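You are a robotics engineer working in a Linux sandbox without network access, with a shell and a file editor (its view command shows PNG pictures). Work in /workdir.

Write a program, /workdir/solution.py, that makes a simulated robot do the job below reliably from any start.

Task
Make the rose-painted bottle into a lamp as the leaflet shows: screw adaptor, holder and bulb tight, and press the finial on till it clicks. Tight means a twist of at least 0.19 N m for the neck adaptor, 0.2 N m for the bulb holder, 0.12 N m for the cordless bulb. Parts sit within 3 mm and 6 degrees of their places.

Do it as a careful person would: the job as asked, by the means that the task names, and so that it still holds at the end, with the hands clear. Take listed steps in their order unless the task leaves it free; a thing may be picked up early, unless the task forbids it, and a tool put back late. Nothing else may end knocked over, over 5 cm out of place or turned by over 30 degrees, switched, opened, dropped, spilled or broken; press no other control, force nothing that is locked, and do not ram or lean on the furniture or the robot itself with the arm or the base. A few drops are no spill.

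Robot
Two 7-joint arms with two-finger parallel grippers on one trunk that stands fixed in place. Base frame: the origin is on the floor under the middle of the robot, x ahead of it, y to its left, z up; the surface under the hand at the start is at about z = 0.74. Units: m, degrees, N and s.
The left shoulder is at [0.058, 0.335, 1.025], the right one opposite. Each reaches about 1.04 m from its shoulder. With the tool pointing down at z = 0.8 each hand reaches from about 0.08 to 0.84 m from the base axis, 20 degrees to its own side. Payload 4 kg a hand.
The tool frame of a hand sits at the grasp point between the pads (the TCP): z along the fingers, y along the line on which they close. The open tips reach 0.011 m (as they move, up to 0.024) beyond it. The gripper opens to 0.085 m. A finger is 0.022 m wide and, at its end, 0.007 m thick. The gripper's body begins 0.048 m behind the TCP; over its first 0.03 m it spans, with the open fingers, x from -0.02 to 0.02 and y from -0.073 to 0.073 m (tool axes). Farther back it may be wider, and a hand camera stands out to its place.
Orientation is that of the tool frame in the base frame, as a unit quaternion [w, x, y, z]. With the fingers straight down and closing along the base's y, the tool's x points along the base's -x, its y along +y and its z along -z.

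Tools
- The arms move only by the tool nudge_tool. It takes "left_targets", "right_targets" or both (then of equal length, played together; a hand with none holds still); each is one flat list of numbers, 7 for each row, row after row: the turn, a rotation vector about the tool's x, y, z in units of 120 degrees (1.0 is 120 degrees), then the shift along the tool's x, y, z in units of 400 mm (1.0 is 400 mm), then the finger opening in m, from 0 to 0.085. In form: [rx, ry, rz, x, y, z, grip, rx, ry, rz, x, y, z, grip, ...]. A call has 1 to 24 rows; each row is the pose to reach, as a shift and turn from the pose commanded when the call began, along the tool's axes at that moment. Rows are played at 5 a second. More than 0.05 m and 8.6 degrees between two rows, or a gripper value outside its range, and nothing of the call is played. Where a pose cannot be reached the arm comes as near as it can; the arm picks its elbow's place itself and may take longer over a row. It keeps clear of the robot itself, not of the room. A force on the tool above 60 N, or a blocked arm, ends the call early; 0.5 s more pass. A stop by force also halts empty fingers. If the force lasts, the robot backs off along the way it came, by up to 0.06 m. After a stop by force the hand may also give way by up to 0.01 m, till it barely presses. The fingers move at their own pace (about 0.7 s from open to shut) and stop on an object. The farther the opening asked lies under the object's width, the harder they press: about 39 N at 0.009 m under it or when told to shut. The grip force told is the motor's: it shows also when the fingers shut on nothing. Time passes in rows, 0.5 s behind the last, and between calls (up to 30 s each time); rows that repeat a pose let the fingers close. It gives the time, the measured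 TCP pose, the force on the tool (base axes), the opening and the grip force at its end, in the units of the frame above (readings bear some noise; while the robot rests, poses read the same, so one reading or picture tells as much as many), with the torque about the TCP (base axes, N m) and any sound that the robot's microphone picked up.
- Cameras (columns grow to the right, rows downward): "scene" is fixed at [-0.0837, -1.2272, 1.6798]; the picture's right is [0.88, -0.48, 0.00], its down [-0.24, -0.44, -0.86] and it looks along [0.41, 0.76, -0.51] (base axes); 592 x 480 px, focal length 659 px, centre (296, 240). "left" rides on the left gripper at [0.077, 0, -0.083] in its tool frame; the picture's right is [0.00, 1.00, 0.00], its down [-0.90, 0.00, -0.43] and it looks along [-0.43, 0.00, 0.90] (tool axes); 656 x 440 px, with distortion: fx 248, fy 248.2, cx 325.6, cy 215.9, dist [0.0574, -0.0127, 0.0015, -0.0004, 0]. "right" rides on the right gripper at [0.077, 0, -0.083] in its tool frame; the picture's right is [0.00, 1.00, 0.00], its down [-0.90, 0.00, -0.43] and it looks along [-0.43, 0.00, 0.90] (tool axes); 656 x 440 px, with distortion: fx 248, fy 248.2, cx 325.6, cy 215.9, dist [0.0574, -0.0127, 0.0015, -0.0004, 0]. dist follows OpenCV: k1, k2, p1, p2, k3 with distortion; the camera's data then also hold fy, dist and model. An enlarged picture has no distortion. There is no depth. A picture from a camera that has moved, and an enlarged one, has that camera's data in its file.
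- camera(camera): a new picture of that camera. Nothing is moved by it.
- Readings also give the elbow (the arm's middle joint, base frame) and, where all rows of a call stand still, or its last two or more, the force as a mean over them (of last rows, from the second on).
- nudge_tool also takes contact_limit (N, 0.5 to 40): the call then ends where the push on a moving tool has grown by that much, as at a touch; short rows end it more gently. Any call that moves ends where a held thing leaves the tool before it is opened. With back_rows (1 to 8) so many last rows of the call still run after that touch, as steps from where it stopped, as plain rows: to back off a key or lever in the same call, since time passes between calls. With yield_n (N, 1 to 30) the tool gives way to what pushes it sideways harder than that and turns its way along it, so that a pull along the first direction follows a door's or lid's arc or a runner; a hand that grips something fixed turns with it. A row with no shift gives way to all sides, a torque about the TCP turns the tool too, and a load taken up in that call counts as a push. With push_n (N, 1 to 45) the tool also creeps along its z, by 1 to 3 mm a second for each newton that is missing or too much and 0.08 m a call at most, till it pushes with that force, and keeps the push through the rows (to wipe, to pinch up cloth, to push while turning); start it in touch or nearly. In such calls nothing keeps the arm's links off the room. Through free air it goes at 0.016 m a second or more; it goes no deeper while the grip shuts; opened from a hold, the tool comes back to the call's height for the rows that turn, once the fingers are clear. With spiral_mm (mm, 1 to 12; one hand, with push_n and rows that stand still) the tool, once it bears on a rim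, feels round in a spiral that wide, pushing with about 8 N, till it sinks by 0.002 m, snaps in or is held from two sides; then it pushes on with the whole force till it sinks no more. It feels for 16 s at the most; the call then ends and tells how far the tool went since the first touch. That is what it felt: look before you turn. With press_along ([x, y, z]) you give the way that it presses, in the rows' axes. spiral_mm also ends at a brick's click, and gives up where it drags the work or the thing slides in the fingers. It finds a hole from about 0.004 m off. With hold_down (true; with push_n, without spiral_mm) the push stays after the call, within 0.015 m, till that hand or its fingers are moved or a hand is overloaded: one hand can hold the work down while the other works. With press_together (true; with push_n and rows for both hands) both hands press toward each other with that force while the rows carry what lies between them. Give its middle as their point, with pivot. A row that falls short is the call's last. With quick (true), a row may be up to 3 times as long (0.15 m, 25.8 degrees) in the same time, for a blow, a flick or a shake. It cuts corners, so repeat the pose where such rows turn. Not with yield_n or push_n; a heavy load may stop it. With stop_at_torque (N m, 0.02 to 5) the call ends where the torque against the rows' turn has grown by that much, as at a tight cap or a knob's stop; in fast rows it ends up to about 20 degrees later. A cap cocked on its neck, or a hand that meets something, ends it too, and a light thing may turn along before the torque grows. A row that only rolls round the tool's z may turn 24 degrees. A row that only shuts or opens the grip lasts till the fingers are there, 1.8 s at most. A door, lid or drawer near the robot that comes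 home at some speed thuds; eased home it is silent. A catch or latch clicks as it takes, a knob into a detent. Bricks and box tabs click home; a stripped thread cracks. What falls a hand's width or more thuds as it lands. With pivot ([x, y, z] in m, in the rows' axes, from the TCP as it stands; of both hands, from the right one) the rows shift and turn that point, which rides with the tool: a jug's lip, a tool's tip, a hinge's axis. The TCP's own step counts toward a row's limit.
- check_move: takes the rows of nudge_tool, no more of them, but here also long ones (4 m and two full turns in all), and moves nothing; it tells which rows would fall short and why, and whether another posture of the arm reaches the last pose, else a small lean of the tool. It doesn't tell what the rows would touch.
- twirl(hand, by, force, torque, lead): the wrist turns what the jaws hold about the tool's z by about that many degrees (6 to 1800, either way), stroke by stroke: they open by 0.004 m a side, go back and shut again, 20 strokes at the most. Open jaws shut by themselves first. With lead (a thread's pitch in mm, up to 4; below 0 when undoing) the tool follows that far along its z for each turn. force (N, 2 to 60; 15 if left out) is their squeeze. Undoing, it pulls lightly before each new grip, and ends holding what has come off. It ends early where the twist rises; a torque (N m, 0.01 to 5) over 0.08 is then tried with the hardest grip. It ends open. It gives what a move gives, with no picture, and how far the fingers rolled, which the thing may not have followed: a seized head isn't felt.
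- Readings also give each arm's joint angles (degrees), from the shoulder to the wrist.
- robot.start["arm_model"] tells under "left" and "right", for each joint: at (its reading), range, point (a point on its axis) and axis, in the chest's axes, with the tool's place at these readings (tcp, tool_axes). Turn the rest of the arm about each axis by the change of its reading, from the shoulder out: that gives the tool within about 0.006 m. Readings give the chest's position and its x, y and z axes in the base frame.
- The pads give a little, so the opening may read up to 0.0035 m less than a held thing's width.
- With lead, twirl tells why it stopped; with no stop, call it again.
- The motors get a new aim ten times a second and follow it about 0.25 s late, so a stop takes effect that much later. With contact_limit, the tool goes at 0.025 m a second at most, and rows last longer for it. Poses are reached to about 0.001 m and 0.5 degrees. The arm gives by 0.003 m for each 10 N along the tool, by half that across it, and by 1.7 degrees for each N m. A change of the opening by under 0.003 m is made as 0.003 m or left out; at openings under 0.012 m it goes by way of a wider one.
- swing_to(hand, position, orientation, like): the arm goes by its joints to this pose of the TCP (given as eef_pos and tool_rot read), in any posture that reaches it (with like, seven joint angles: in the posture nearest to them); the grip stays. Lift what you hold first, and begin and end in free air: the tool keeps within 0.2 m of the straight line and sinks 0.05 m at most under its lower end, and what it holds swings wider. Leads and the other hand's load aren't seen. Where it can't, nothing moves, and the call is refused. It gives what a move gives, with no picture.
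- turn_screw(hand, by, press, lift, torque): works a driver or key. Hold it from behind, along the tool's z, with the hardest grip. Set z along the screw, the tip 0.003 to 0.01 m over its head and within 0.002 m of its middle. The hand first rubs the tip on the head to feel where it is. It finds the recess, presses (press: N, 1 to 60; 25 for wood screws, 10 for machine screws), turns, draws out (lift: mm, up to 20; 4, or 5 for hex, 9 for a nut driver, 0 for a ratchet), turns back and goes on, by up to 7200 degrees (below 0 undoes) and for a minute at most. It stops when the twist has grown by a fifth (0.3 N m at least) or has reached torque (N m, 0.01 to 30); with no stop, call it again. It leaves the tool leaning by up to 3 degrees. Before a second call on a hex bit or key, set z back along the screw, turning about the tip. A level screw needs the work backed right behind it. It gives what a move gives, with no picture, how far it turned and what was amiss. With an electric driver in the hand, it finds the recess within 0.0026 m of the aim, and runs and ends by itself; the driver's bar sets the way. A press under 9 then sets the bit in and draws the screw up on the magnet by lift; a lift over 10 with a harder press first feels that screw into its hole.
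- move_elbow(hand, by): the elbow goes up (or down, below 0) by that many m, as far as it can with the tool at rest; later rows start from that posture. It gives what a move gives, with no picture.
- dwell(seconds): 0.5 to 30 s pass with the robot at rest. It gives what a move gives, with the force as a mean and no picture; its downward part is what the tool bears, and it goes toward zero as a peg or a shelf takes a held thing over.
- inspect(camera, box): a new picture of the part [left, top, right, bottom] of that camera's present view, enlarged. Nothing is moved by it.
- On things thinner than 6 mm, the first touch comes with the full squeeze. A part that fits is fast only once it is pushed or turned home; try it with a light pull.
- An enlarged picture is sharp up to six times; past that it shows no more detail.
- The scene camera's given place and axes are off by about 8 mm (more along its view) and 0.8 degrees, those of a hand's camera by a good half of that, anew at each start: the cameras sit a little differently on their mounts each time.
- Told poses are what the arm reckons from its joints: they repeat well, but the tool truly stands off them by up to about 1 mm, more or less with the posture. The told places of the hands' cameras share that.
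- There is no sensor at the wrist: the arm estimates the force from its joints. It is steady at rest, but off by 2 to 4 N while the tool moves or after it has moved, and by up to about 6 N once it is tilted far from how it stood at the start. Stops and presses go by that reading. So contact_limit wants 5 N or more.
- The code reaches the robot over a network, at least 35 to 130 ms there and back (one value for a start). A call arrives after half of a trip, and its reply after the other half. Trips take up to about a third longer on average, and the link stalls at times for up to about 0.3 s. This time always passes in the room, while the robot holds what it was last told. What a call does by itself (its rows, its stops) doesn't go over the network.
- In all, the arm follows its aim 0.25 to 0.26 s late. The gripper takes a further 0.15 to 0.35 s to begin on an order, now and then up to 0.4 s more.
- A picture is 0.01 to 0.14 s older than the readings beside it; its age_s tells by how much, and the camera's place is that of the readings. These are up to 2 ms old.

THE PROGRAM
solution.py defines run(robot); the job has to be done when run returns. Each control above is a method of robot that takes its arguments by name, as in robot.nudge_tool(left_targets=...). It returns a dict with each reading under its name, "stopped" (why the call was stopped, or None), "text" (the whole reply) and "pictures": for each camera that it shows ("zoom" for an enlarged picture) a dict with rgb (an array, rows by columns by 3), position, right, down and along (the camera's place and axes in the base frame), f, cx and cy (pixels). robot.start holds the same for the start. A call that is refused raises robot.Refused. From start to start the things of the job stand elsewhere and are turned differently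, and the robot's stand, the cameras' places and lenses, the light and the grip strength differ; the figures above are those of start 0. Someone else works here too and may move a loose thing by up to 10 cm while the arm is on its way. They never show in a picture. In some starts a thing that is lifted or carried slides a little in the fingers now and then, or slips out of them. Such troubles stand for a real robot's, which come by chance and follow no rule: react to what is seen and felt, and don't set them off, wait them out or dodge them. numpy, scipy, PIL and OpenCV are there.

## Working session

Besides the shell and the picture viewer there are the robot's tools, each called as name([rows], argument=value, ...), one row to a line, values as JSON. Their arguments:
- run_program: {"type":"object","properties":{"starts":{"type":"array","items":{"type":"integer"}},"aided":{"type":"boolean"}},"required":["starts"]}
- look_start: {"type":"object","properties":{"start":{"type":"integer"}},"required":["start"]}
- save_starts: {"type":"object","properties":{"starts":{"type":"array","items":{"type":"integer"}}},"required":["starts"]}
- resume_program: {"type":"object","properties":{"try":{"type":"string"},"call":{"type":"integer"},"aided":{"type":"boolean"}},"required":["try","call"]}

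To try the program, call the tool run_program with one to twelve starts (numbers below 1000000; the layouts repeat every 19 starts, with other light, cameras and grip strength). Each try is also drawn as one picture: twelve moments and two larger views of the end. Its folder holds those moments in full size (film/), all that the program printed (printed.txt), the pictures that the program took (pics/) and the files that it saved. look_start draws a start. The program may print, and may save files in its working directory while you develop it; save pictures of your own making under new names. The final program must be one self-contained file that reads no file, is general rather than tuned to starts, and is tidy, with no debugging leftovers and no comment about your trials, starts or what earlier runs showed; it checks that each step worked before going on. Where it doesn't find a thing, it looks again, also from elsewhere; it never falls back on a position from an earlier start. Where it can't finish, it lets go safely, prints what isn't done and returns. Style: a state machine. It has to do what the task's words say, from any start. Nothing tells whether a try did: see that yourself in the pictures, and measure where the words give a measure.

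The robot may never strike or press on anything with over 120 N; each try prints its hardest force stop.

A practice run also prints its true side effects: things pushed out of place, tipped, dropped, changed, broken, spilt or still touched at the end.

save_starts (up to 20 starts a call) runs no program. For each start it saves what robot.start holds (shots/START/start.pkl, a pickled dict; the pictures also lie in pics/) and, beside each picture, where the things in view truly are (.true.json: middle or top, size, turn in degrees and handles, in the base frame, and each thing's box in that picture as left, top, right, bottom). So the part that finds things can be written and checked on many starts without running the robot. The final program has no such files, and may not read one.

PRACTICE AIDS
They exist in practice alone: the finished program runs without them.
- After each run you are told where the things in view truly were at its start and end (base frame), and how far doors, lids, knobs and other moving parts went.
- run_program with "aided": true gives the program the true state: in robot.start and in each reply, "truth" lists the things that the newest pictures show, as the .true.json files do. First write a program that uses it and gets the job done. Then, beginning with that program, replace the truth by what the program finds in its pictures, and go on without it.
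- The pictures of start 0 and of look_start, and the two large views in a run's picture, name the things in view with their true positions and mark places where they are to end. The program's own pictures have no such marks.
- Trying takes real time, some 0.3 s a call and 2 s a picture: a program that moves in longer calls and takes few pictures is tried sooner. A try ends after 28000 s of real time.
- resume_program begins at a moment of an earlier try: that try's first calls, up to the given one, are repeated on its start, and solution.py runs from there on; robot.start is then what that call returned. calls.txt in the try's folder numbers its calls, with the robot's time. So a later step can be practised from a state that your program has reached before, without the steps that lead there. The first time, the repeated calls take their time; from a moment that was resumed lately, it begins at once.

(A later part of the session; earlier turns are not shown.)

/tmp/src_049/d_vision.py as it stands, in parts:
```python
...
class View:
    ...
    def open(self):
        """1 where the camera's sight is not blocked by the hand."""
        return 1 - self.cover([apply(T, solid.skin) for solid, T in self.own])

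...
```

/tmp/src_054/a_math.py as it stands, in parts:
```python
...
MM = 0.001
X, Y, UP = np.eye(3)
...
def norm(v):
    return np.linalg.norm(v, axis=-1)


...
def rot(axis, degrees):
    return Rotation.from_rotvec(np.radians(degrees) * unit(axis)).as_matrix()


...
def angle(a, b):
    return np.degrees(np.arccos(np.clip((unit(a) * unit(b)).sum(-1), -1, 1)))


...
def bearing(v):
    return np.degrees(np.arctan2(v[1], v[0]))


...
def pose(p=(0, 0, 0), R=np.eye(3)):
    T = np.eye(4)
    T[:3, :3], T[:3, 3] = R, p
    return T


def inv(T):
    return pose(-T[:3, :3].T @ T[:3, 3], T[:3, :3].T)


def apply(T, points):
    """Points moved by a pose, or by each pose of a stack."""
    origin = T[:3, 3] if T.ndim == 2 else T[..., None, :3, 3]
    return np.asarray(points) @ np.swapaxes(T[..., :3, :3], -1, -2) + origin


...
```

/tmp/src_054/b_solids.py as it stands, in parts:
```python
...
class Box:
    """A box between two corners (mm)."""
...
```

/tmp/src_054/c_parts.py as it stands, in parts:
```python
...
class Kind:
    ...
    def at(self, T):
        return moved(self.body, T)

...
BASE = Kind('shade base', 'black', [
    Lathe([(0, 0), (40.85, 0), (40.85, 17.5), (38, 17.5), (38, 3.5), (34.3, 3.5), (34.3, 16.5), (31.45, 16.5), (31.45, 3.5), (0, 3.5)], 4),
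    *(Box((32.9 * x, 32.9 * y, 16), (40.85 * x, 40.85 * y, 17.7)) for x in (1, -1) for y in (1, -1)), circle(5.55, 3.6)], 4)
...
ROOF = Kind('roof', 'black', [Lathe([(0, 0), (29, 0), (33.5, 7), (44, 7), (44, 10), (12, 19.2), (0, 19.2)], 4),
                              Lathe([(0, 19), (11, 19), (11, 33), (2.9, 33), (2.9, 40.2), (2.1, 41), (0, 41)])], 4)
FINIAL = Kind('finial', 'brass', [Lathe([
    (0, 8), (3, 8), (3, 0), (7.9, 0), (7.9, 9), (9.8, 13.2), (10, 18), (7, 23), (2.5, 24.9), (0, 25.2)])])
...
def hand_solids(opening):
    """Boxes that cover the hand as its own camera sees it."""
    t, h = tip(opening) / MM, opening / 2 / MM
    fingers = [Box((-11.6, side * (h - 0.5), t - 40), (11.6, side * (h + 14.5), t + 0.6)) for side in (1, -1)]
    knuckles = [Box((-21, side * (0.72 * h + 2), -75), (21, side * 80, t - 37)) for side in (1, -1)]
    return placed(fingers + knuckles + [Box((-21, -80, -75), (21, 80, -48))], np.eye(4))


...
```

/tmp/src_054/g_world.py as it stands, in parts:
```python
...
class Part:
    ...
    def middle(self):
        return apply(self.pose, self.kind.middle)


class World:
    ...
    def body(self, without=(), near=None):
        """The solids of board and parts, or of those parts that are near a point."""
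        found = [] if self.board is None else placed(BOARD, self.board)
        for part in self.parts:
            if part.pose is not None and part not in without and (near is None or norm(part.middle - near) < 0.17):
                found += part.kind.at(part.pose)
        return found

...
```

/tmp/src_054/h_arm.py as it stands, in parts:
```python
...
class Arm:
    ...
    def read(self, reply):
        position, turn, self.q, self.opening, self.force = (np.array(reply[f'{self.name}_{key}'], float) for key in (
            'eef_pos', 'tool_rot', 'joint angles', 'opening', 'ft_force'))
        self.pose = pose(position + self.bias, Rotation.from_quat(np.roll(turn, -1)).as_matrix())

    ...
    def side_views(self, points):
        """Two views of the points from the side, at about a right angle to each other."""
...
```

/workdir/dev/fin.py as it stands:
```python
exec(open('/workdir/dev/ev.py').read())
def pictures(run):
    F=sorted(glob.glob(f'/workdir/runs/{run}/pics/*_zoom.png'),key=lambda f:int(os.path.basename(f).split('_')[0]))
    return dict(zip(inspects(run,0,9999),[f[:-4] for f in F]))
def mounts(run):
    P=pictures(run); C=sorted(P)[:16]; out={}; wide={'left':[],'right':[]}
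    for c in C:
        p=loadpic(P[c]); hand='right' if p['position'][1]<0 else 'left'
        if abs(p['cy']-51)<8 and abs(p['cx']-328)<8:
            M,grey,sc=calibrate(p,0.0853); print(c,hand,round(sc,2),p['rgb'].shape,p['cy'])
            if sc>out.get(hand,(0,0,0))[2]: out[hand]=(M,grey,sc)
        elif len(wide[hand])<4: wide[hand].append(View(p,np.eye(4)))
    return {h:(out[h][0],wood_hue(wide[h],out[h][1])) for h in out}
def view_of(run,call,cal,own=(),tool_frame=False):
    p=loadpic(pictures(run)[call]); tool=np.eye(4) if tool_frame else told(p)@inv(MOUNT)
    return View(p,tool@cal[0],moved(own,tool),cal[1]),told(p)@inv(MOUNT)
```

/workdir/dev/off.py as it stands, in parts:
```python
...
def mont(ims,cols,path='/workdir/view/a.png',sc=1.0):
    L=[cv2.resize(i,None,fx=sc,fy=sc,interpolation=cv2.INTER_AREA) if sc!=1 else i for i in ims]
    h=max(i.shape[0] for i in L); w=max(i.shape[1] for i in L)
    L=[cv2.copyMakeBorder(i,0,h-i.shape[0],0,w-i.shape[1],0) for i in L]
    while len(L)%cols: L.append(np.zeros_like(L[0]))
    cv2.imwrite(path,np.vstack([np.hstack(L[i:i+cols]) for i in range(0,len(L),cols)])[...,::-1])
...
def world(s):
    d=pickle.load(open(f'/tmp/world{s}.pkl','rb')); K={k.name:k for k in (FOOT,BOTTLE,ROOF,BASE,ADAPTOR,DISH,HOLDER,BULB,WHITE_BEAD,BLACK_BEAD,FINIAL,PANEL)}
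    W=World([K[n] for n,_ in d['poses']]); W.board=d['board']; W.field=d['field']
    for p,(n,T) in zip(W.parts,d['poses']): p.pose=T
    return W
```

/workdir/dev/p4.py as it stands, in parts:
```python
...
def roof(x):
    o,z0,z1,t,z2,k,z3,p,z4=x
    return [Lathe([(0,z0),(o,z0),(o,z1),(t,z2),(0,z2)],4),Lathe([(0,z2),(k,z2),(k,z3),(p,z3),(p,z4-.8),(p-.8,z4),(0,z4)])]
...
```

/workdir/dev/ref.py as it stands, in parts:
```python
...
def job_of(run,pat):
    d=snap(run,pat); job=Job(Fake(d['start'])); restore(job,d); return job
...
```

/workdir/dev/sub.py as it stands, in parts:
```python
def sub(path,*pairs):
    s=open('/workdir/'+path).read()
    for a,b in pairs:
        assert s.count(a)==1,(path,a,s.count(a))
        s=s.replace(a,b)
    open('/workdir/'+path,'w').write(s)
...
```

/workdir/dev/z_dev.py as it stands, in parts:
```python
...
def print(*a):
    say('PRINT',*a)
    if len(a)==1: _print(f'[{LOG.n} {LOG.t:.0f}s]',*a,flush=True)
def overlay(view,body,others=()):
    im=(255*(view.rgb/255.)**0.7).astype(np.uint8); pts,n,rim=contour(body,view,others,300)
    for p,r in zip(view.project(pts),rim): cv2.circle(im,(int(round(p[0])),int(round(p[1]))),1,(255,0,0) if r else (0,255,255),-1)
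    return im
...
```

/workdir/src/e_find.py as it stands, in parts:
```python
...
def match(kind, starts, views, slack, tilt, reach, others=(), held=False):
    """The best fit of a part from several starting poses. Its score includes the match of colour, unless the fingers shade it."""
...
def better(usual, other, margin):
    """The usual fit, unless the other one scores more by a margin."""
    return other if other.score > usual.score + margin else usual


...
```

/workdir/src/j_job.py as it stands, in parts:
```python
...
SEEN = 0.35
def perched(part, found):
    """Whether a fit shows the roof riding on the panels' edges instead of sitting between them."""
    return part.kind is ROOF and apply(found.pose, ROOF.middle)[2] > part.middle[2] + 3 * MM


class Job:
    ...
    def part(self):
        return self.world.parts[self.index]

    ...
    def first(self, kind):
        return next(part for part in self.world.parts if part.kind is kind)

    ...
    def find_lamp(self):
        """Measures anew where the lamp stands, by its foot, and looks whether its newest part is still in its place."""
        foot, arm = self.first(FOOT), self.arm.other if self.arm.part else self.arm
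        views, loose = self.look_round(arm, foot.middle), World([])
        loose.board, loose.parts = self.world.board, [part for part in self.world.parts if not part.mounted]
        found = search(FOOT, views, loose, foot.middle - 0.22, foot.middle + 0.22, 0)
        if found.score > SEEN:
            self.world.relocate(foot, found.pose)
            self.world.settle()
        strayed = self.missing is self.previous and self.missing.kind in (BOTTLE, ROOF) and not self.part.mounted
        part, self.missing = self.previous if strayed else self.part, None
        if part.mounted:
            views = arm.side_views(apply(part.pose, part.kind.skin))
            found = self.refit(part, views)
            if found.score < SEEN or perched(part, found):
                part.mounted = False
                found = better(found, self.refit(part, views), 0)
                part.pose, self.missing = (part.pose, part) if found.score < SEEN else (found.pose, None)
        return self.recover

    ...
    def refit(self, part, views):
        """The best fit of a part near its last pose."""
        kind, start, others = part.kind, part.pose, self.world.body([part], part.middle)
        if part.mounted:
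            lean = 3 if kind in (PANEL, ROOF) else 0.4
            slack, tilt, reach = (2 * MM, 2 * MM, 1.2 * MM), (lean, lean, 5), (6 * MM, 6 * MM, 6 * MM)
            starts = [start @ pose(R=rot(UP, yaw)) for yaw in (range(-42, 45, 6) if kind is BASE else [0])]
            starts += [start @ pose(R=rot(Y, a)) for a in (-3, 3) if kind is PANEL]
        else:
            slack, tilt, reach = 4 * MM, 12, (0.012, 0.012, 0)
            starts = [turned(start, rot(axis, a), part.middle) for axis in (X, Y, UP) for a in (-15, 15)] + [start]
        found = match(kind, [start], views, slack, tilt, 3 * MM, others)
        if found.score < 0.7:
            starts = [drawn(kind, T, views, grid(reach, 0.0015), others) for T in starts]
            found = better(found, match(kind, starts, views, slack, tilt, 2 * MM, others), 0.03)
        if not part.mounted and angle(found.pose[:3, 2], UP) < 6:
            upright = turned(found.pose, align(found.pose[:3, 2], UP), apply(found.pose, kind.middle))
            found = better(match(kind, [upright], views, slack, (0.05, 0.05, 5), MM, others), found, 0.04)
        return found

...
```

resume_program(try="054_start300", call=754)

```text
start 300: the program ran to its end; ended at 1879 s after 331 calls; force stops 0; side effects: none; picture: runs/057_start300/film.png
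truly, at the start (base frame, m): lamp foot middle [0.267, 0.068, 0.763], turned -61.0 degrees; lamp bottle middle [0.508, 0.192, 0.824], turned 137.0 degrees; brass dish middle [0.251, -0.097, 0.753], turned 28.0 degrees; wooden bead middle [0.277, 0.425, 0.755], turned 6.0 degrees; wooden bead middle [0.294, -0.254, 0.755], turned -31.0 degrees; wooden bead middle [0.229, 0.371, 0.752], turned -71.0 degrees; shade base middle [0.394, 0.256, 0.758], turned 26.0 degrees; shade panel middle [0.331, -0.215, 0.796], turned -90.0 degrees; shade panel middle [0.367, -0.215, 0.796], turned -90.0 degrees; shade panel middle [0.403, -0.215, 0.796], turned -90.0 degrees; shade panel middle [0.439, -0.215, 0.796], turned -90.0 degrees; shade roof middle [0.361, 0.404, 0.769], turned 10.0 degrees; neck adaptor middle [0.508, -0.022, 0.762], turned 59.0 degrees; bulb holder middle [0.508, 0.038, 0.766], turned 83.0 degrees; cordless bulb middle [0.44, -0.023, 0.762], turned -22.0 degrees; finial middle [0.402, 0.163, 0.759], turned -180.0 degrees
truly, at the end (base frame, m): lamp foot middle [0.267, 0.069, 0.763], turned -61.0 degrees; lamp bottle middle [0.267, 0.07, 0.836], turned 74.0 degrees; brass dish middle [0.267, 0.07, 0.92], turned 88.0 degrees; wooden bead middle [0.267, 0.07, 0.931], turned 18.0 degrees; shade base middle [0.268, 0.07, 0.972], turned -2.0 degrees; shade panel middle [0.305, 0.068, 1.011], turned -92.0 degrees; shade panel middle [0.268, 0.107, 1.011], turned 178.0 degrees; shade panel middle [0.232, 0.072, 1.011], turned -92.0 degrees; shade roof middle [0.26, 0.073, 1.076], turned 5.0 degrees; neck adaptor middle [0.267, 0.07, 0.938], turned 66.0 degrees; finial middle [0.307, 0.313, 0.759], turned 17.0 degrees; tea towel middle [0.316, -0.431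, 0.759], its own corners [[0.317, -0.382, 0.741], [0.395, -0.527, 0.742], [0.359, -0.51, 0.772], [0.211, -0.324, 0.741]], 24% lying open; pink t-shirt middle [0.589, -0.431, 0.772], its own corners (two of the hem, then the upper outer ends) [[0.501, -0.439, 0.742], [0.574, -0.426, 0.741], [0.634, -0.529, 0.741], [0.53, -0.355, 0.741]], the middle of its top edge [0.676, -0.454, 0.742], 21% lying open
[883 1340s] step 15: the roof is not where it was
[951 1468s] step 14: the roof is nowhere to be seen
[988 1544s] step 14: the roof is nowhere to be seen
[1024 1605s] step 14: the roof is nowhere to be seen
[1060 1664s] step 14: the roof is nowhere to be seen
[1097 1738s] step 14: the roof is nowhere to be seen
[1133 1806s] step 14: the roof is nowhere to be seen
[1170 1872s] step 14: the roof is nowhere to be seen
[1172 1879s] END index 13 real 590 wait 498 pics 89
```

```bash
cd /workdir; R=$(ls runs | tail -1); grep -v "swing\|route\|nudge_tool" runs/$R/log.txt | cut -c1-190 | head -90
```

```text
[849 1296s] PRINT grasp 21.7 [ 1.8 -2.2  0.7]
[854 1301s] == pick 14 finial real 18 wait 18 VmHWM:188 VmRSS:146
[854 1301s]  way finial left cost 1.14 lean 7.21 tilt 75.0 q [  5.  39. -32. 107.  25.  49.  39.] cpu 0.96
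[863 1313s]  fit finial 2 score 0.88 300 moved [0.78 1.53 1.48] tilt 90.18 yaw 2.17 
[863 1313s]  way finial left cost 1.43 lean 0.18 tilt 90.0 q [  2.  36. -35. 116.  33.  38.  31.] cpu 0.67
[868 1320s] PRINT grasp 19.6 [-0.4 -0.9  0.8]
[871 1322s]  hold finial 1 score 0.89 121 moved [ 0.5  -0.03  0.42] turned [0.02 0.88 0.19] o 19.6 middle [-2.9  -0.03 16.74]
[871 1322s] == place 14 finial real 42 wait 39 VmHWM:188 VmRSS:150
[878 1334s]  fit roof 2 score 0.23 105 moved [-5.77  4.49  6.1 ] tilt 1.66 yaw 2.25 
[883 1340s]  fit roof 1 score 0.16 84 moved [-6.41  6.35  6.04] tilt 0.98 yaw 0.77 
[883 1340s] PRINT step 15: the roof is not where it was
[883 1340s] == recover 14 finial real 63 wait 60 VmHWM:188 VmRSS:153
[883 1340s] == find_lamp 14 finial real 63 wait 60 VmHWM:188 VmRSS:153
[901 1378s]  search foot 0 score 0.7 (array([266.39,  70.04, 763.12]), np.float64(1.2918437348434988)) cpu 0.73
[907 1392s]  fit roof 2 score 0.25 160 moved [-6.6   4.68  6.21] tilt 1.81 yaw 1.01 
[907 1392s]  fit roof 2 score 0.34 163 moved [-0.67  6.09  1.86] tilt 12.88 yaw -0.43 
[907 1392s] == recover 14 finial real 121 wait 113 VmHWM:232 VmRSS:197
[907 1392s] == step_back 14 finial real 121 wait 113 VmHWM:232 VmRSS:197
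[907 1392s] == set_down 14 finial real 121 wait 113 VmHWM:232 VmRSS:197
[914 1408s] == recover 14 finial real 140 wait 132 VmHWM:232 VmRSS:197
[914 1408s] == step_back 14 finial real 140 wait 132 VmHWM:232 VmRSS:197
[914 1408s] == recover 13 roof real 140 wait 132 VmHWM:232 VmRSS:197
[914 1408s] == find 13 roof real 140 wait 132 VmHWM:232 VmRSS:197
[926 1428s]  search roof 0 score 0.11 (array([127.37, 153.98, 763.17]), np.float64(7.278351932944747)) cpu 1.6
[926 1428s]  search roof 155 score 0.14 (array([ 126.1 , -109.11,  758.8 ]), np.float64(149.08212374365115)) cpu 2.01
[938 1448s]  search roof 0 score 0.21 (array([142.32, 415.89, 762.58]), np.float64(1.28612836015424)) cpu 1.64
[938 1448s]  search roof 155 score 0.22 (array([157.34, 354.98, 758.65]), np.float64(152.37819100823003)) cpu 1.54
[951 1468s]  search roof 0 score 0.21 (array([142.32, 415.89, 762.58]), np.float64(1.28612836015424)) cpu 2.05
[951 1468s]  search roof 155 score 0.22 (array([157.34, 354.98, 758.65]), np.float64(152.37819100823003)) cpu 2.39
[951 1468s] PRINT step 14: the roof is nowhere to be seen
[951 1468s] == recover 13 roof real 196 wait 176 VmHWM:270 VmRSS:270
[951 1468s] == find 13 roof real 196 wait 176 VmHWM:270 VmRSS:270
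[963 1496s]  search roof 0 score 0.13 (array([140.99, 128.39, 760.76]), np.float64(13.703211508571872)) cpu 2.0
[963 1496s]  search roof 155 score 0.13 (array([159.88, -54.5 , 760.18]), np.float64(155.1641759246819)) cpu 1.69
[975 1520s]  search roof 0 score 0.29 (array([140.98, 416.96, 762.26]), np.float64(0.9419218587736202)) cpu 2.05
[975 1520s]  search roof 155 score 0.3 (array([164.34, 413.56, 761.23]), np.float64(158.36042013596628)) cpu 1.95
[988 1544s]  search roof 0 score 0.29 (array([140.98, 416.96, 762.26]), np.float64(0.9419218587736202)) cpu 1.68
[988 1544s]  search roof 155 score 0.3 (array([164.34, 413.56, 761.23]), np.float64(158.36042013596628)) cpu 1.35
[988 1544s] PRINT step 14: the roof is nowhere to be seen
[988 1544s] == recover 13 roof real 266 wait 233 VmHWM:270 VmRSS:270
[988 1544s] == find 13 roof real 266 wait 233 VmHWM:270 VmRSS:270
[999 1566s]  search roof 0 score 0.11 (array([138.92, 221.96, 759.81]), np.float64(4.033465174835194)) cpu 0.62
[999 1566s]  search roof 155 score 0.16 (array([138.98, 189.96, 759.52]), np.float64(152.4769442937047)) cpu 0.99
[1011 1582s]  search roof 0 score 0.12 (array([154.72, 416.43, 760.33]), np.float64(3.17474455827035)) cpu 1.64
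[1011 1582s]  search roof 155 score 0.12 (array([167.65, 416.92, 759.68]), np.float64(156.59717199850866)) cpu 1.66
[1024 1605s]  search roof 0 score 0.23 (array([140.23, 175.37, 764.32]), np.float64(7.518359743220094)) cpu 1.78
[1024 1605s]  search roof 155 score 0.16 (array([615.88, -59.34, 760.48]), np.float64(152.43335661600483)) cpu 1.72
[1024 1605s] PRINT step 14: the roof is nowhere to be seen
[1024 1605s] == recover 13 roof real 326 wait 283 VmHWM:270 VmRSS:218
[1024 1605s] == find 13 roof real 326 wait 283 VmHWM:270 VmRSS:218
[1035 1626s]  search roof 0 score 0.11 (array([134.55, 127.24, 759.51]), np.float64(10.85181139878629)) cpu 0.69
[1035 1626s]  search roof 155 score 0.21 (array([151.21, 165.3 , 761.26]), np.float64(153.38217521606563)) cpu 0.94
[1047 1640s]  search roof 0 score 0.13 (array([139.37, 203.06, 761.01]), np.float64(8.176328052210016)) cpu 1.86
[1047 1640s]  search roof 155 score 0.17 (array([626.31, -17.6 , 758.77]), np.float64(158.1181983221271)) cpu 1.67
[1060 1664s]  search roof 0 score 0.17 (array([626.84, -58.82, 765.05]), np.float64(7.071285193842425)) cpu 2.06
[1060 1664s]  search roof 155 score 0.14 (array([619.15, -56.23, 761.57]), np.float64(156.9180355237379)) cpu 1.98
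[1060 1664s] PRINT step 14: the roof is nowhere to be seen
[1060 1664s] == recover 13 roof real 382 wait 329 VmHWM:274 VmRSS:274
[1060 1664s] == find 13 roof real 382 wait 329 VmHWM:274 VmRSS:274
[1072 1691s]  search roof 0 score 0.12 (array([122.2 , 238.2 , 758.48]), np.float64(5.370240707377208)) cpu 1.54
[1072 1691s]  search roof 155 score 0.12 (array([161.64, -88.74, 759.19]), np.float64(153.25360103735275)) cpu 1.64
[1084 1715s]  search roof 0 score 0.14 (array([142.88, 362.3 , 761.84]), np.float64(4.934474464297603)) cpu 2.7
[1084 1715s]  search roof 155 score 0.19 (array([159.38, 353.  , 755.84]), np.float64(155.96217508465)) cpu 2.52
[1097 1738s]  search roof 0 score 0.14 (array([142.88, 362.3 , 761.84]), np.float64(4.934474464297603)) cpu 2.73
[1097 1738s]  search roof 155 score 0.2 (array([ 163.2 , -160.44,  761.13]), np.float64(152.04566859510524)) cpu 2.61
[1097 1738s] PRINT step 14: the roof is nowhere to be seen
[1097 1738s] == recover 13 roof real 458 wait 390 VmHWM:274 VmRSS:210
[1097 1738s] == find 13 roof real 458 wait 390 VmHWM:274 VmRSS:210
[1108 1766s]  search roof 0 score 0.12 (array([159.07,  45.26, 759.82]), np.float64(5.3602958480773255)) cpu 1.25
[1108 1766s]  search roof 155 score 0.09 (array([219.34, -91.6 , 762.07]), np.float64(154.38069673231266)) cpu 0.98
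[1120 1783s]  search roof 0 score 0.22 (array([145.47, 414.16, 762.97]), np.float64(9.701419404350535)) cpu 2.13
[1120 1783s]  search roof 155 score 0.21 (array([158.93, 331.82, 759.04]), np.float64(153.0581762651309)) cpu 2.01
[1133 1806s]  search roof 0 score 0.22 (array([145.47, 414.16, 762.97]), np.float64(9.701419404350535)) cpu 1.9
[1133 1806s]  search roof 155 score 0.21 (array([158.93, 331.82, 759.04]), np.float64(153.0581762651309)) cpu 2.18
[1133 1806s] PRINT step 14: the roof is nowhere to be seen
[1133 1806s] == recover 13 roof real 524 wait 442 VmHWM:274 VmRSS:268
[1133 1806s] == find 13 roof real 524 wait 442 VmHWM:274 VmRSS:268
[1144 1829s]  search roof 0 score 0.15 (array([140.01, 163.37, 764.11]), np.float64(10.67174689779855)) cpu 1.43
[1144 1829s]  search roof 155 score 0.22 (array([142.93, 211.8 , 759.64]), np.float64(161.5741325947338)) cpu 1.3
[1157 1851s]  search roof 0 score 0.28 (array([144.8 , 415.84, 763.54]), np.float64(4.0647530010686665)) cpu 1.21
[1157 1851s]  search roof 155 score 0.2 (array([175.  , 412.26, 760.49]), np.float64(156.39749923411742)) cpu 1.85
[1170 1872s]  search roof 0 score 0.28 (array([144.8 , 415.84, 763.54]), np.float64(4.0647530010686665)) cpu 1.7
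[1170 1872s]  search roof 155 score 0.2 (array([175.  , 412.26, 760.49]), np.float64(156.39749923411742)) cpu 1.86
[1170 1872s] PRINT step 14: the roof is nowhere to be seen
[1170 1872s] == give_up 13 roof real 585 wait 493 VmHWM:274 VmRSS:269
[1170 1872s] PRINT Not done: roof, finial
[1170 1872s] == finish 13 roof real 585 wait 493 VmHWM:274 VmRSS:269
[1172 1879s] PRINT END index 13 real 590 wait 498 pics 89
```

```bash
cd /workdir && python - <<'EOF'
exec(open('dev/sub.py').read())
sub('src/j_job.py',("""            views = arm.side_views(apply(part.pose, part.kind.skin))
            found = self.refit(part, views)
            if found.score < SEEN or perched(part, found):
                part.mounted = False
                found = better(found, self.refit(part, views), 0)
                part.pose, self.missing = (part.pose, part) if found.score < SEEN else (found.pose, None)
""","""            found = self.refit(part, arm.side_views(apply(part.pose, part.kind.skin)))
            if found.score < SEEN:
                self.missing, part.mounted = part, False
            elif perched(part, found):
                part.pose, part.mounted = found.pose, False
"""),
("""            slack, tilt, reach = (2 * MM, 2 * MM, 1.2 * MM), (lean, lean, 5), (6 * MM, 6 * MM, 6 * MM)
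            starts = [start @ pose(R=rot(UP, yaw)) for yaw in (range(-42, 45, 6) if kind is BASE else [0])]
""","""            slack, tilt, reach = (2 * MM, 2 * MM, 1.2 * MM), (lean, lean, 5), (0.014, 0.014, 0.008) if kind is ROOF else 6 * MM
            starts = [start @ pose(R=rot(UP, yaw)) for yaw in (range(-42, 45, 6) if kind in (BASE, ROOF) else [0])]
"""))
EOF
cat > dev/d300.py <<'EOF'
exec(open('/workdir/dev/fin.py').read())
job=job_of('057_start300','s*_14_place.snap'); roof=job.first(ROOF); arm=job.arm; M=mounts('054_start300')
def show(tag,V):
    t=time.time(); f=job.refit(roof,V); print(tag,len(V),round(f.score,2),((apply(f.pose,ROOF.middle)-roof.middle)*1e3).round(1),'tilt',angle(f.pose[:3,2],UP).round(1),'yaw',bearing((f.pose@inv(roof.pose))[:3,0]).round(1),'perched',perched(roof,f),'cpu',round(time.time()-t,1),flush=True); return f
own=hand_solids(0.0196)+FINIAL.at(arm.hold)
for calls in ((773,777),(804,807),(781,)):
    show(calls,[view_of('054_start300',c,M['right' if c==781 else 'left'],hand_solids(0.017) if c==781 else own)[0] for c in calls])
for f in sorted(glob.glob('/workdir/runs/057*/v*_13.pkl')+glob.glob('/workdir/runs/0[45][0-7]*/v*_13.pkl'))[-14:]:
    run,name=f.split('/')[-2],os.path.basename(f)[:-4]; d,V=pk(run,name)
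    if 'own' not in d or not d['poses'][13][1]: continue
    for v,o in zip(V,d['own']): v.own=[(Box(lo/MM,hi/MM),T) for n,lo,hi,T in o if n=='Box']
    for p,(T,m) in zip(job.world.parts,d['poses']): p.pose,p.mounted=T,m
    job.world.board=d['board']; print('   was',((apply(d['pose'],ROOF.middle)-roof.middle)*1e3).round(1),end=' '); show(run+name,V)
EOF
timeout 200 python dev/d300.py
```

```text
6 right 0.93 (444, 656, 3) 51.0
21 left 0.93 (444, 656, 3) 51.0
(773, 777) 2 0.74 [-5.2  6.7  4.5] tilt 5.8 yaw 10.1 perched True cpu 1.2
(804, 807) 2 0.76 [-5.1  6.8  4.7] tilt 5.8 yaw 10.0 perched True cpu 1.3
(781,) 1 0.56 [-7.4  6.9  2.2] tilt 2.3 yaw 11.2 perched False cpu 0.7
   was [-0.4 -0.3  0.2] 044_start34v0766_13 2 0.37 [-0.6 -0.3  0.3] tilt 1.8 yaw -0.8 perched False cpu 1.7
   was [0.8 0.1 0.5] 047_start128v0770_13 2 0.39 [0.8 0.1 0.5] tilt 0.0 yaw 0.0 perched False cpu 1.7
   was [ 0.7 -0.6  0.4] 051_start210v0714_13 2 0.49 [ 0.7 -0.6  0.4] tilt 0.3 yaw -0.5 perched False cpu 1.5
   was [-5.8  4.5  6.1] 057_start300v0878_13 2 0.27 [-4.6  6.   7. ] tilt 2.0 yaw 41.8 perched True cpu 1.6
   was [-5.8  4.5  6.1] 057_start300v0878_13 2 0.27 [-4.6  6.   7. ] tilt 2.0 yaw 41.8 perched True cpu 1.6
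   was [-6.4  6.3  6. ] 057_start300v0883_13 1 0.34 [-3.5 13.3 -1.1] tilt 2.3 yaw 12.7 perched False cpu 0.7
   was [-6.4  6.3  6. ] 057_start300v0883_13 1 0.34 [-3.5 13.3 -1.1] tilt 2.3 yaw 12.7 perched False cpu 0.7
```

```bash
cd /workdir && python - <<'EOF'
exec(open('dev/sub.py').read())
sub('src/j_job.py',("(0.014, 0.014, 0.008) if kind is ROOF","0.011 if kind is ROOF"),
("""    return part.kind is ROOF and apply(found.pose, ROOF.middle)[2] > part.middle[2] + 3 * MM
""","""    off = apply(found.pose, part.kind.middle) - part.middle
    return part.kind is ROOF and found.score > SEEN and (off[2] > 3 * MM or norm(off) > 7 * MM)
"""))
s=open('dev/d300.py').read().replace(" or not d['poses'][13][1]","").replace("job.world.board=d['board'];","job.world.board=d['board']; roof.mounted=True;").replace("[-14:]","[-14:]").replace("+glob.glob('/workdir/runs/0[45][0-7]*/v*_13.pkl')","")
s+="""    ims=globals().get('ims',[]); g=job.refit(roof,V); ims+=[overlay(v,ROOF.at(g.pose),gamma=0.6) for v in V]
    for z in (1.074,1.077):
        h=match(ROOF,[pose(np.array([0.2605,0.0735,z])-ROOF.middle,rot(UP,5))],V,2*MM,3,3*MM,job.world.body([roof],roof.middle)); print('      from truth',round(h.score,2),((apply(h.pose,ROOF.middle)-roof.middle)*1e3).round(1),bearing((h.pose@inv(roof.pose))[:3,0]).round(1))
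mont(ims,3,sc=0.6)
"""
open('dev/d300.py','w').write(s)
EOF
timeout 200 python dev/d300.py
```

```text
6 right 0.93 (444, 656, 3) 51.0
21 left 0.93 (444, 656, 3) 51.0
(773, 777) 2 0.74 [-5.2  6.7  4.5] tilt 5.8 yaw 10.1 perched True cpu 1.3
(804, 807) 2 0.76 [-5.1  6.8  4.7] tilt 5.8 yaw 10.0 perched True cpu 1.4
(781,) 1 0.56 [-7.4  6.9  2.2] tilt 2.3 yaw 11.2 perched True cpu 0.7
   was [-5.8  4.5  6.1] 057_start300v0878_13 2 0.3 [-7.6  2.8  4.7] tilt 1.5 yaw -42.1 perched False cpu 1.6
      from truth 0.49 [-6.5  3.5  7.3] 6.3
      from truth 0.48 [-6.3  3.8  7.6] 6.4
   was [-6.4  6.3  6. ] 057_start300v0883_13 1 0.36 [-3.7 11.3  0.1] tilt 1.6 yaw 9.3 perched True cpu 0.7
      from truth 0.51 [-7.1  5.3  7.3] 7.7
      from truth 0.89 [-7.8  4.4  8.3] 6.2
   was [-0.7  6.1  1.9] 057_start300v0907_13 2 0.36 [-6.3  4.9  7.7] tilt 4.8 yaw 4.7 perched True cpu 1.3
      from truth 0.87 [-7.1  3.7  8.3] 6.3
      from truth 0.87 [-7.1  3.6  8.5] 6.3
```

View /workdir/view/a.png

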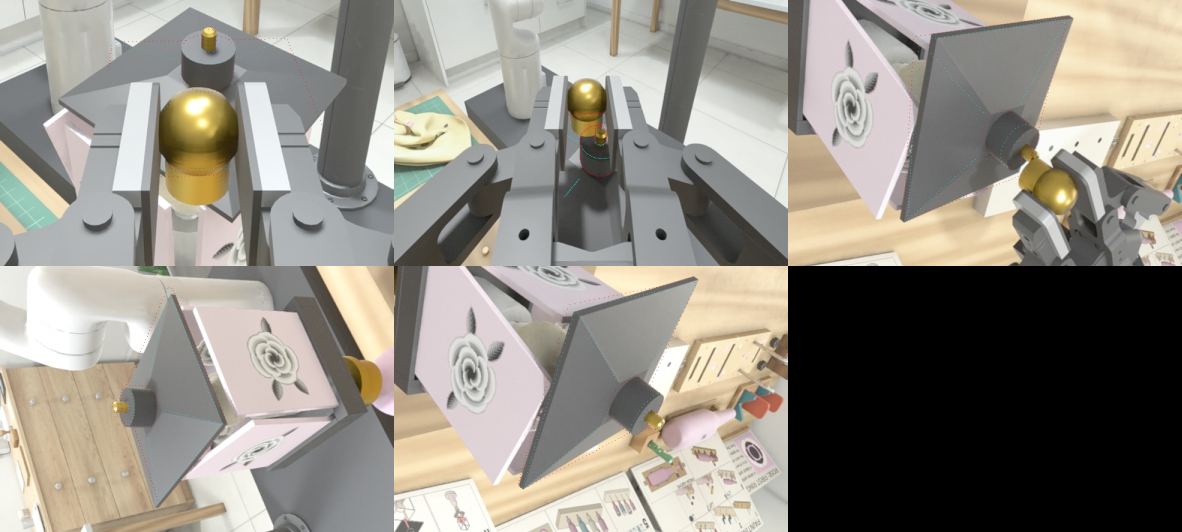

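```bash
cd /workdir && python - <<'EOF'
exec(open('dev/sub.py').read())
sub('src/j_job.py',("0.011 if kind is ROOF else 6 * MM","(0.012, 0.012, 0.003) if kind is ROOF else 6 * MM"),
("""            starts = [start @ pose(R=rot(UP, yaw)) for yaw in (range(-42, 45, 6) if kind in (BASE, ROOF) else [0])]
""","""            starts = [start @ pose(R=rot(UP, yaw)) for yaw in (range(-42, 45, 6) if kind is BASE else [0])]
            starts += [start @ pose(z * MM * UP, rot(UP, yaw)) for yaw in range(-24, 25, 6) for z in (0, 4, 8) if kind is ROOF]
"""))
s=open('dev/d300.py').read().split("    for z in (1.074")[0].replace("glob.glob('/workdir/runs/057*/v*_13.pkl')","glob.glob('/workdir/runs/057*/v*_13.pkl')+glob.glob('/workdir/runs/0[45][0-6]*/v*_13.pkl')")
open('dev/d300.py','w').write(s)
EOF
timeout 200 python dev/d300.py
```

```text
6 right 0.93 (444, 656, 3) 51.0
21 left 0.93 (444, 656, 3) 51.0
(773, 777) 2 0.75 [-5.1  7.   5.2] tilt 6.0 yaw 10.0 perched True cpu 1.7
(804, 807) 2 0.76 [-5.2  6.8  4.7] tilt 5.9 yaw 10.0 perched True cpu 1.7
(781,) 1 0.56 [-7.4  6.9  2.2] tilt 2.3 yaw 11.2 perched True cpu 0.9
   was [-0.4 -0.3  0.2] 044_start34v0766_13 2 0.37 [-0.6 -0.3  0.3] tilt 1.8 yaw -0.8 perched False cpu 2.3
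   was [ 0.7 -0.6  0.4] 051_start210v0714_13 2 0.49 [ 0.7 -0.6  0.4] tilt 0.3 yaw -0.5 perched False cpu 2.2
   was [-1.1  0.8 -0.1] 053_start213v0670_13 2 0.0 [-0.   0.1  0. ] tilt 0.6 yaw 0.8 perched False cpu 1.4
   was [-5.8  4.5  6.1] 057_start300v0878_13 2 0.26 [-6.5  3.9  6.7] tilt 0.7 yaw 23.5 perched False cpu 2.2
   was [-6.4  6.3  6. ] 057_start300v0883_13 1 0.34 [-3.5 13.3 -1.1] tilt 2.3 yaw 12.7 perched False cpu 0.9
   was [-0.7  6.1  1.9] 057_start300v0907_13 2 0.25 [-3.4 10.2  5.5] tilt 0.4 yaw 11.0 perched False cpu 1.7
```

```bash
cd /workdir && wc -l src/*.py && cat dev/d300.py && grep -n "def refit" -A70 src/*.py | head -150
```

```text
   133 src/a_math.py
   169 src/b_solids.py
   107 src/c_parts.py
   190 src/d_vision.py
   198 src/e_find.py
    71 src/f_chain.py
    84 src/g_world.py
   347 src/h_arm.py
   141 src/i_plan.py
   613 src/j_job.py
  2053 total
exec(open('/workdir/dev/fin.py').read())
job=job_of('057_start300','s*_14_place.snap'); roof=job.first(ROOF); arm=job.arm; M=mounts('054_start300')
def show(tag,V):
    t=time.time(); f=job.refit(roof,V); print(tag,len(V),round(f.score,2),((apply(f.pose,ROOF.middle)-roof.middle)*1e3).round(1),'tilt',angle(f.pose[:3,2],UP).round(1),'yaw',bearing((f.pose@inv(roof.pose))[:3,0]).round(1),'perched',perched(roof,f),'cpu',round(time.time()-t,1),flush=True); return f
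own=hand_solids(0.0196)+FINIAL.at(arm.hold)
for calls in ((773,777),(804,807),(781,)):
    show(calls,[view_of('054_start300',c,M['right' if c==781 else 'left'],hand_solids(0.017) if c==781 else own)[0] for c in calls])
for f in sorted(glob.glob('/workdir/runs/057*/v*_13.pkl')+glob.glob('/workdir/runs/0[45][0-6]*/v*_13.pkl'))[-14:]:
    run,name=f.split('/')[-2],os.path.basename(f)[:-4]; d,V=pk(run,name)
    if 'own' not in d: continue
    for v,o in zip(V,d['own']): v.own=[(Box(lo/MM,hi/MM),T) for n,lo,hi,T in o if n=='Box']
    for p,(T,m) in zip(job.world.parts,d['poses']): p.pose,p.mounted=T,m
    job.world.board=d['board']; roof.mounted=True; print('   was',((apply(d['pose'],ROOF.middle)-roof.middle)*1e3).round(1),end=' '); show(run+name,V)
    ims=globals().get('ims',[]); g=job.refit(roof,V); ims+=[overlay(v,ROOF.at(g.pose),gamma=0.6) for v in V]
src/j_job.py:439:    def refit(self, part, views):
src/j_job.py-440-        """The best fit of a part near its last pose."""
src/j_job.py-441-        kind, start, others = part.kind, part.pose, self.world.body([part], part.middle)
src/j_job.py-442-        if part.mounted:
src/j_job.py-443-            lean = 3 if kind in (PANEL, ROOF) else 0.4
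src/j_job.py-444-            slack, tilt, reach = (2 * MM, 2 * MM, 1.2 * MM), (lean, lean, 5), (0.012, 0.012, 0.003) if kind is ROOF else 6 * MM
src/j_job.py-445-            starts = [start @ pose(R=rot(UP, yaw)) for yaw in (range(-42, 45, 6) if kind is BASE else [0])]
src/j_job.py-446-            starts += [start @ pose(z * MM * UP, rot(UP, yaw)) for yaw in range(-24, 25, 6) for z in (0, 4, 8) if kind is ROOF]
src/j_job.py-447-            starts += [start @ pose(R=rot(Y, a)) for a in (-3, 3) if kind is PANEL]
src/j_job.py-448-        else:
src/j_job.py-449-            slack, tilt, reach = 4 * MM, 12, (0.012, 0.012, 0)
src/j_job.py-450-            starts = [turned(start, rot(axis, a), part.middle) for axis in (X, Y, UP) for a in (-15, 15)] + [start]
src/j_job.py-451-        found = match(kind, [start], views, slack, tilt, 3 * MM, others)
src/j_job.py-452-        if found.score < 0.7:
src/j_job.py-453-            starts = [drawn(kind, T, views, grid(reach, 0.0015), others) for T in starts]
src/j_job.py-454-            found = better(found, match(kind, starts, views, slack, tilt, 2 * MM, others), 0.03)
src/j_job.py-455-        if not part.mounted and angle(found.pose[:3, 2], UP) < 6:
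src/j_job.py-456-            upright = turned(found.pose, align(found.pose[:3, 2], UP), apply(found.pose, kind.middle))
src/j_job.py-457-            found = better(match(kind, [upright], views, slack, (0.05, 0.05, 5), MM, others), found, 0.04)
src/j_job.py-458-        return found
src/j_job.py-459-
src/j_job.py-460-    def sight_mate(self, arm, base, like):
src/j_job.py-461-        """Measures the part that takes the held one, with the other hand's camera if the load blocks the view;
src/j_job.py-462-        returns how far aside of the seat to aim."""
src/j_job.py-463-        found = self.refit(self.mate, self.views(arm, self.mate, base, like))
src/j_job.py-464-        if found.score < SEEN:
src/j_job.py-465-            arm.travel(base, like)
src/j_job.py-466-            found = self.refit(self.mate, [self.watch(arm)])
src/j_job.py-467-        if perched(self.mate, found):
src/j_job.py-468-            raise Lost(self.mate)
src/j_job.py-469-        self.adopt(self.mate, found)
src/j_job.py-470-        return np.zeros(3)
src/j_job.py-471-
src/j_job.py-472-    def sight_shade(self, arm, base, like):
src/j_job.py-473-        """Measures the lamp by its bulb and its leaning panels; returns how far aside of the seat their opening is best entered."""
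src/j_job.py-474-        bulb, panels = self.first(BULB), [part for part in self.world.parts if part.kind is PANEL]
src/j_job.py-475-        rims = [apply(panel.pose, PANEL.skin[PANEL.skin[:, 2] > 0.08]) for panel in panels]
src/j_job.py-476-        views = self.views(arm, bulb, base, like, np.concatenate(rims + [apply(bulb.pose, BULB.skin[BULB.skin[:, 2] > 0.035])]))
src/j_job.py-477-        self.adopt(bulb, self.refit(bulb, views))
src/j_job.py-478-        lean, errors = np.zeros(3), []
src/j_job.py-479-        for panel in panels:
src/j_job.py-480-            found, out = self.refit(panel, views), panel.pose[:3, 0]
src/j_job.py-481-            if found.score > SEEN:
src/j_job.py-482-                top = apply(found.pose, 2 * PANEL.middle) - apply(panel.pose, 2 * PANEL.middle)
src/j_job.py-483-                lean += out * (out @ top)
src/j_job.py-484-                errors.append((top[2], bearing((found.pose @ inv(panel.pose))[:3, 0])))
src/j_job.py-485-        print('shade', lean / MM, np.array(errors) * (1000, 1))  # dev
src/j_job.py-486-        higher, spin = np.median(errors or [(0, 0)], 0)
src/j_job.py-487-        self.world.relocate(self.mate, self.mate.pose @ pose(higher * UP, rot(UP, spin)))
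src/j_job.py-488-        return lean / 4
src/j_job.py-489-
src/j_job.py-490-    def check_hold(self, arm, watched=False):
src/j_job.py-491-        """Measures how the part lies in the hand, since it may have slid. If watched, the other hand's camera helps,
src/j_job.py-492-        and the part that takes the held one ties the frames of the two arms together."""
src/j_job.py-493-        views = []
src/j_job.py-494-        if watched and not arm.dropped():
src/j_job.py-495-            with contextlib.suppress(Trouble):
src/j_job.py-496-                view = self.watch(arm)
src/j_job.py-497-                found = self.refit(self.mate, [view])
src/j_job.py-498-                if found.score > SEEN:
src/j_job.py-499-                    off, ray = self.mate.middle - apply(found.pose, self.mate.kind.middle), unit(self.mate.middle - view.camera[:3, 3])
src/j_job.py-500-                    view.camera = inv(arm.pose) @ shifted(view.camera, off - ray * (ray @ off))
src/j_job.py-501-                    view.own = hand_solids(arm.opening) + moved(self.world.body(near=self.mate.middle), inv(arm.pose))
src/j_job.py-502-                    views.append(view)
src/j_job.py-503-        views.append(arm.look_at_load())
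src/j_job.py-504-        arm.heed()
src/j_job.py-505-        found = match_load(arm.part.kind, arm.hold, views)
src/j_job.py-506-        if found.score < SEEN:
src/j_job.py-507-            raise Trouble('it is not seen in the hand')
src/j_job.py-508-        arm.hold = found.pose
src/j_job.py-509-
```

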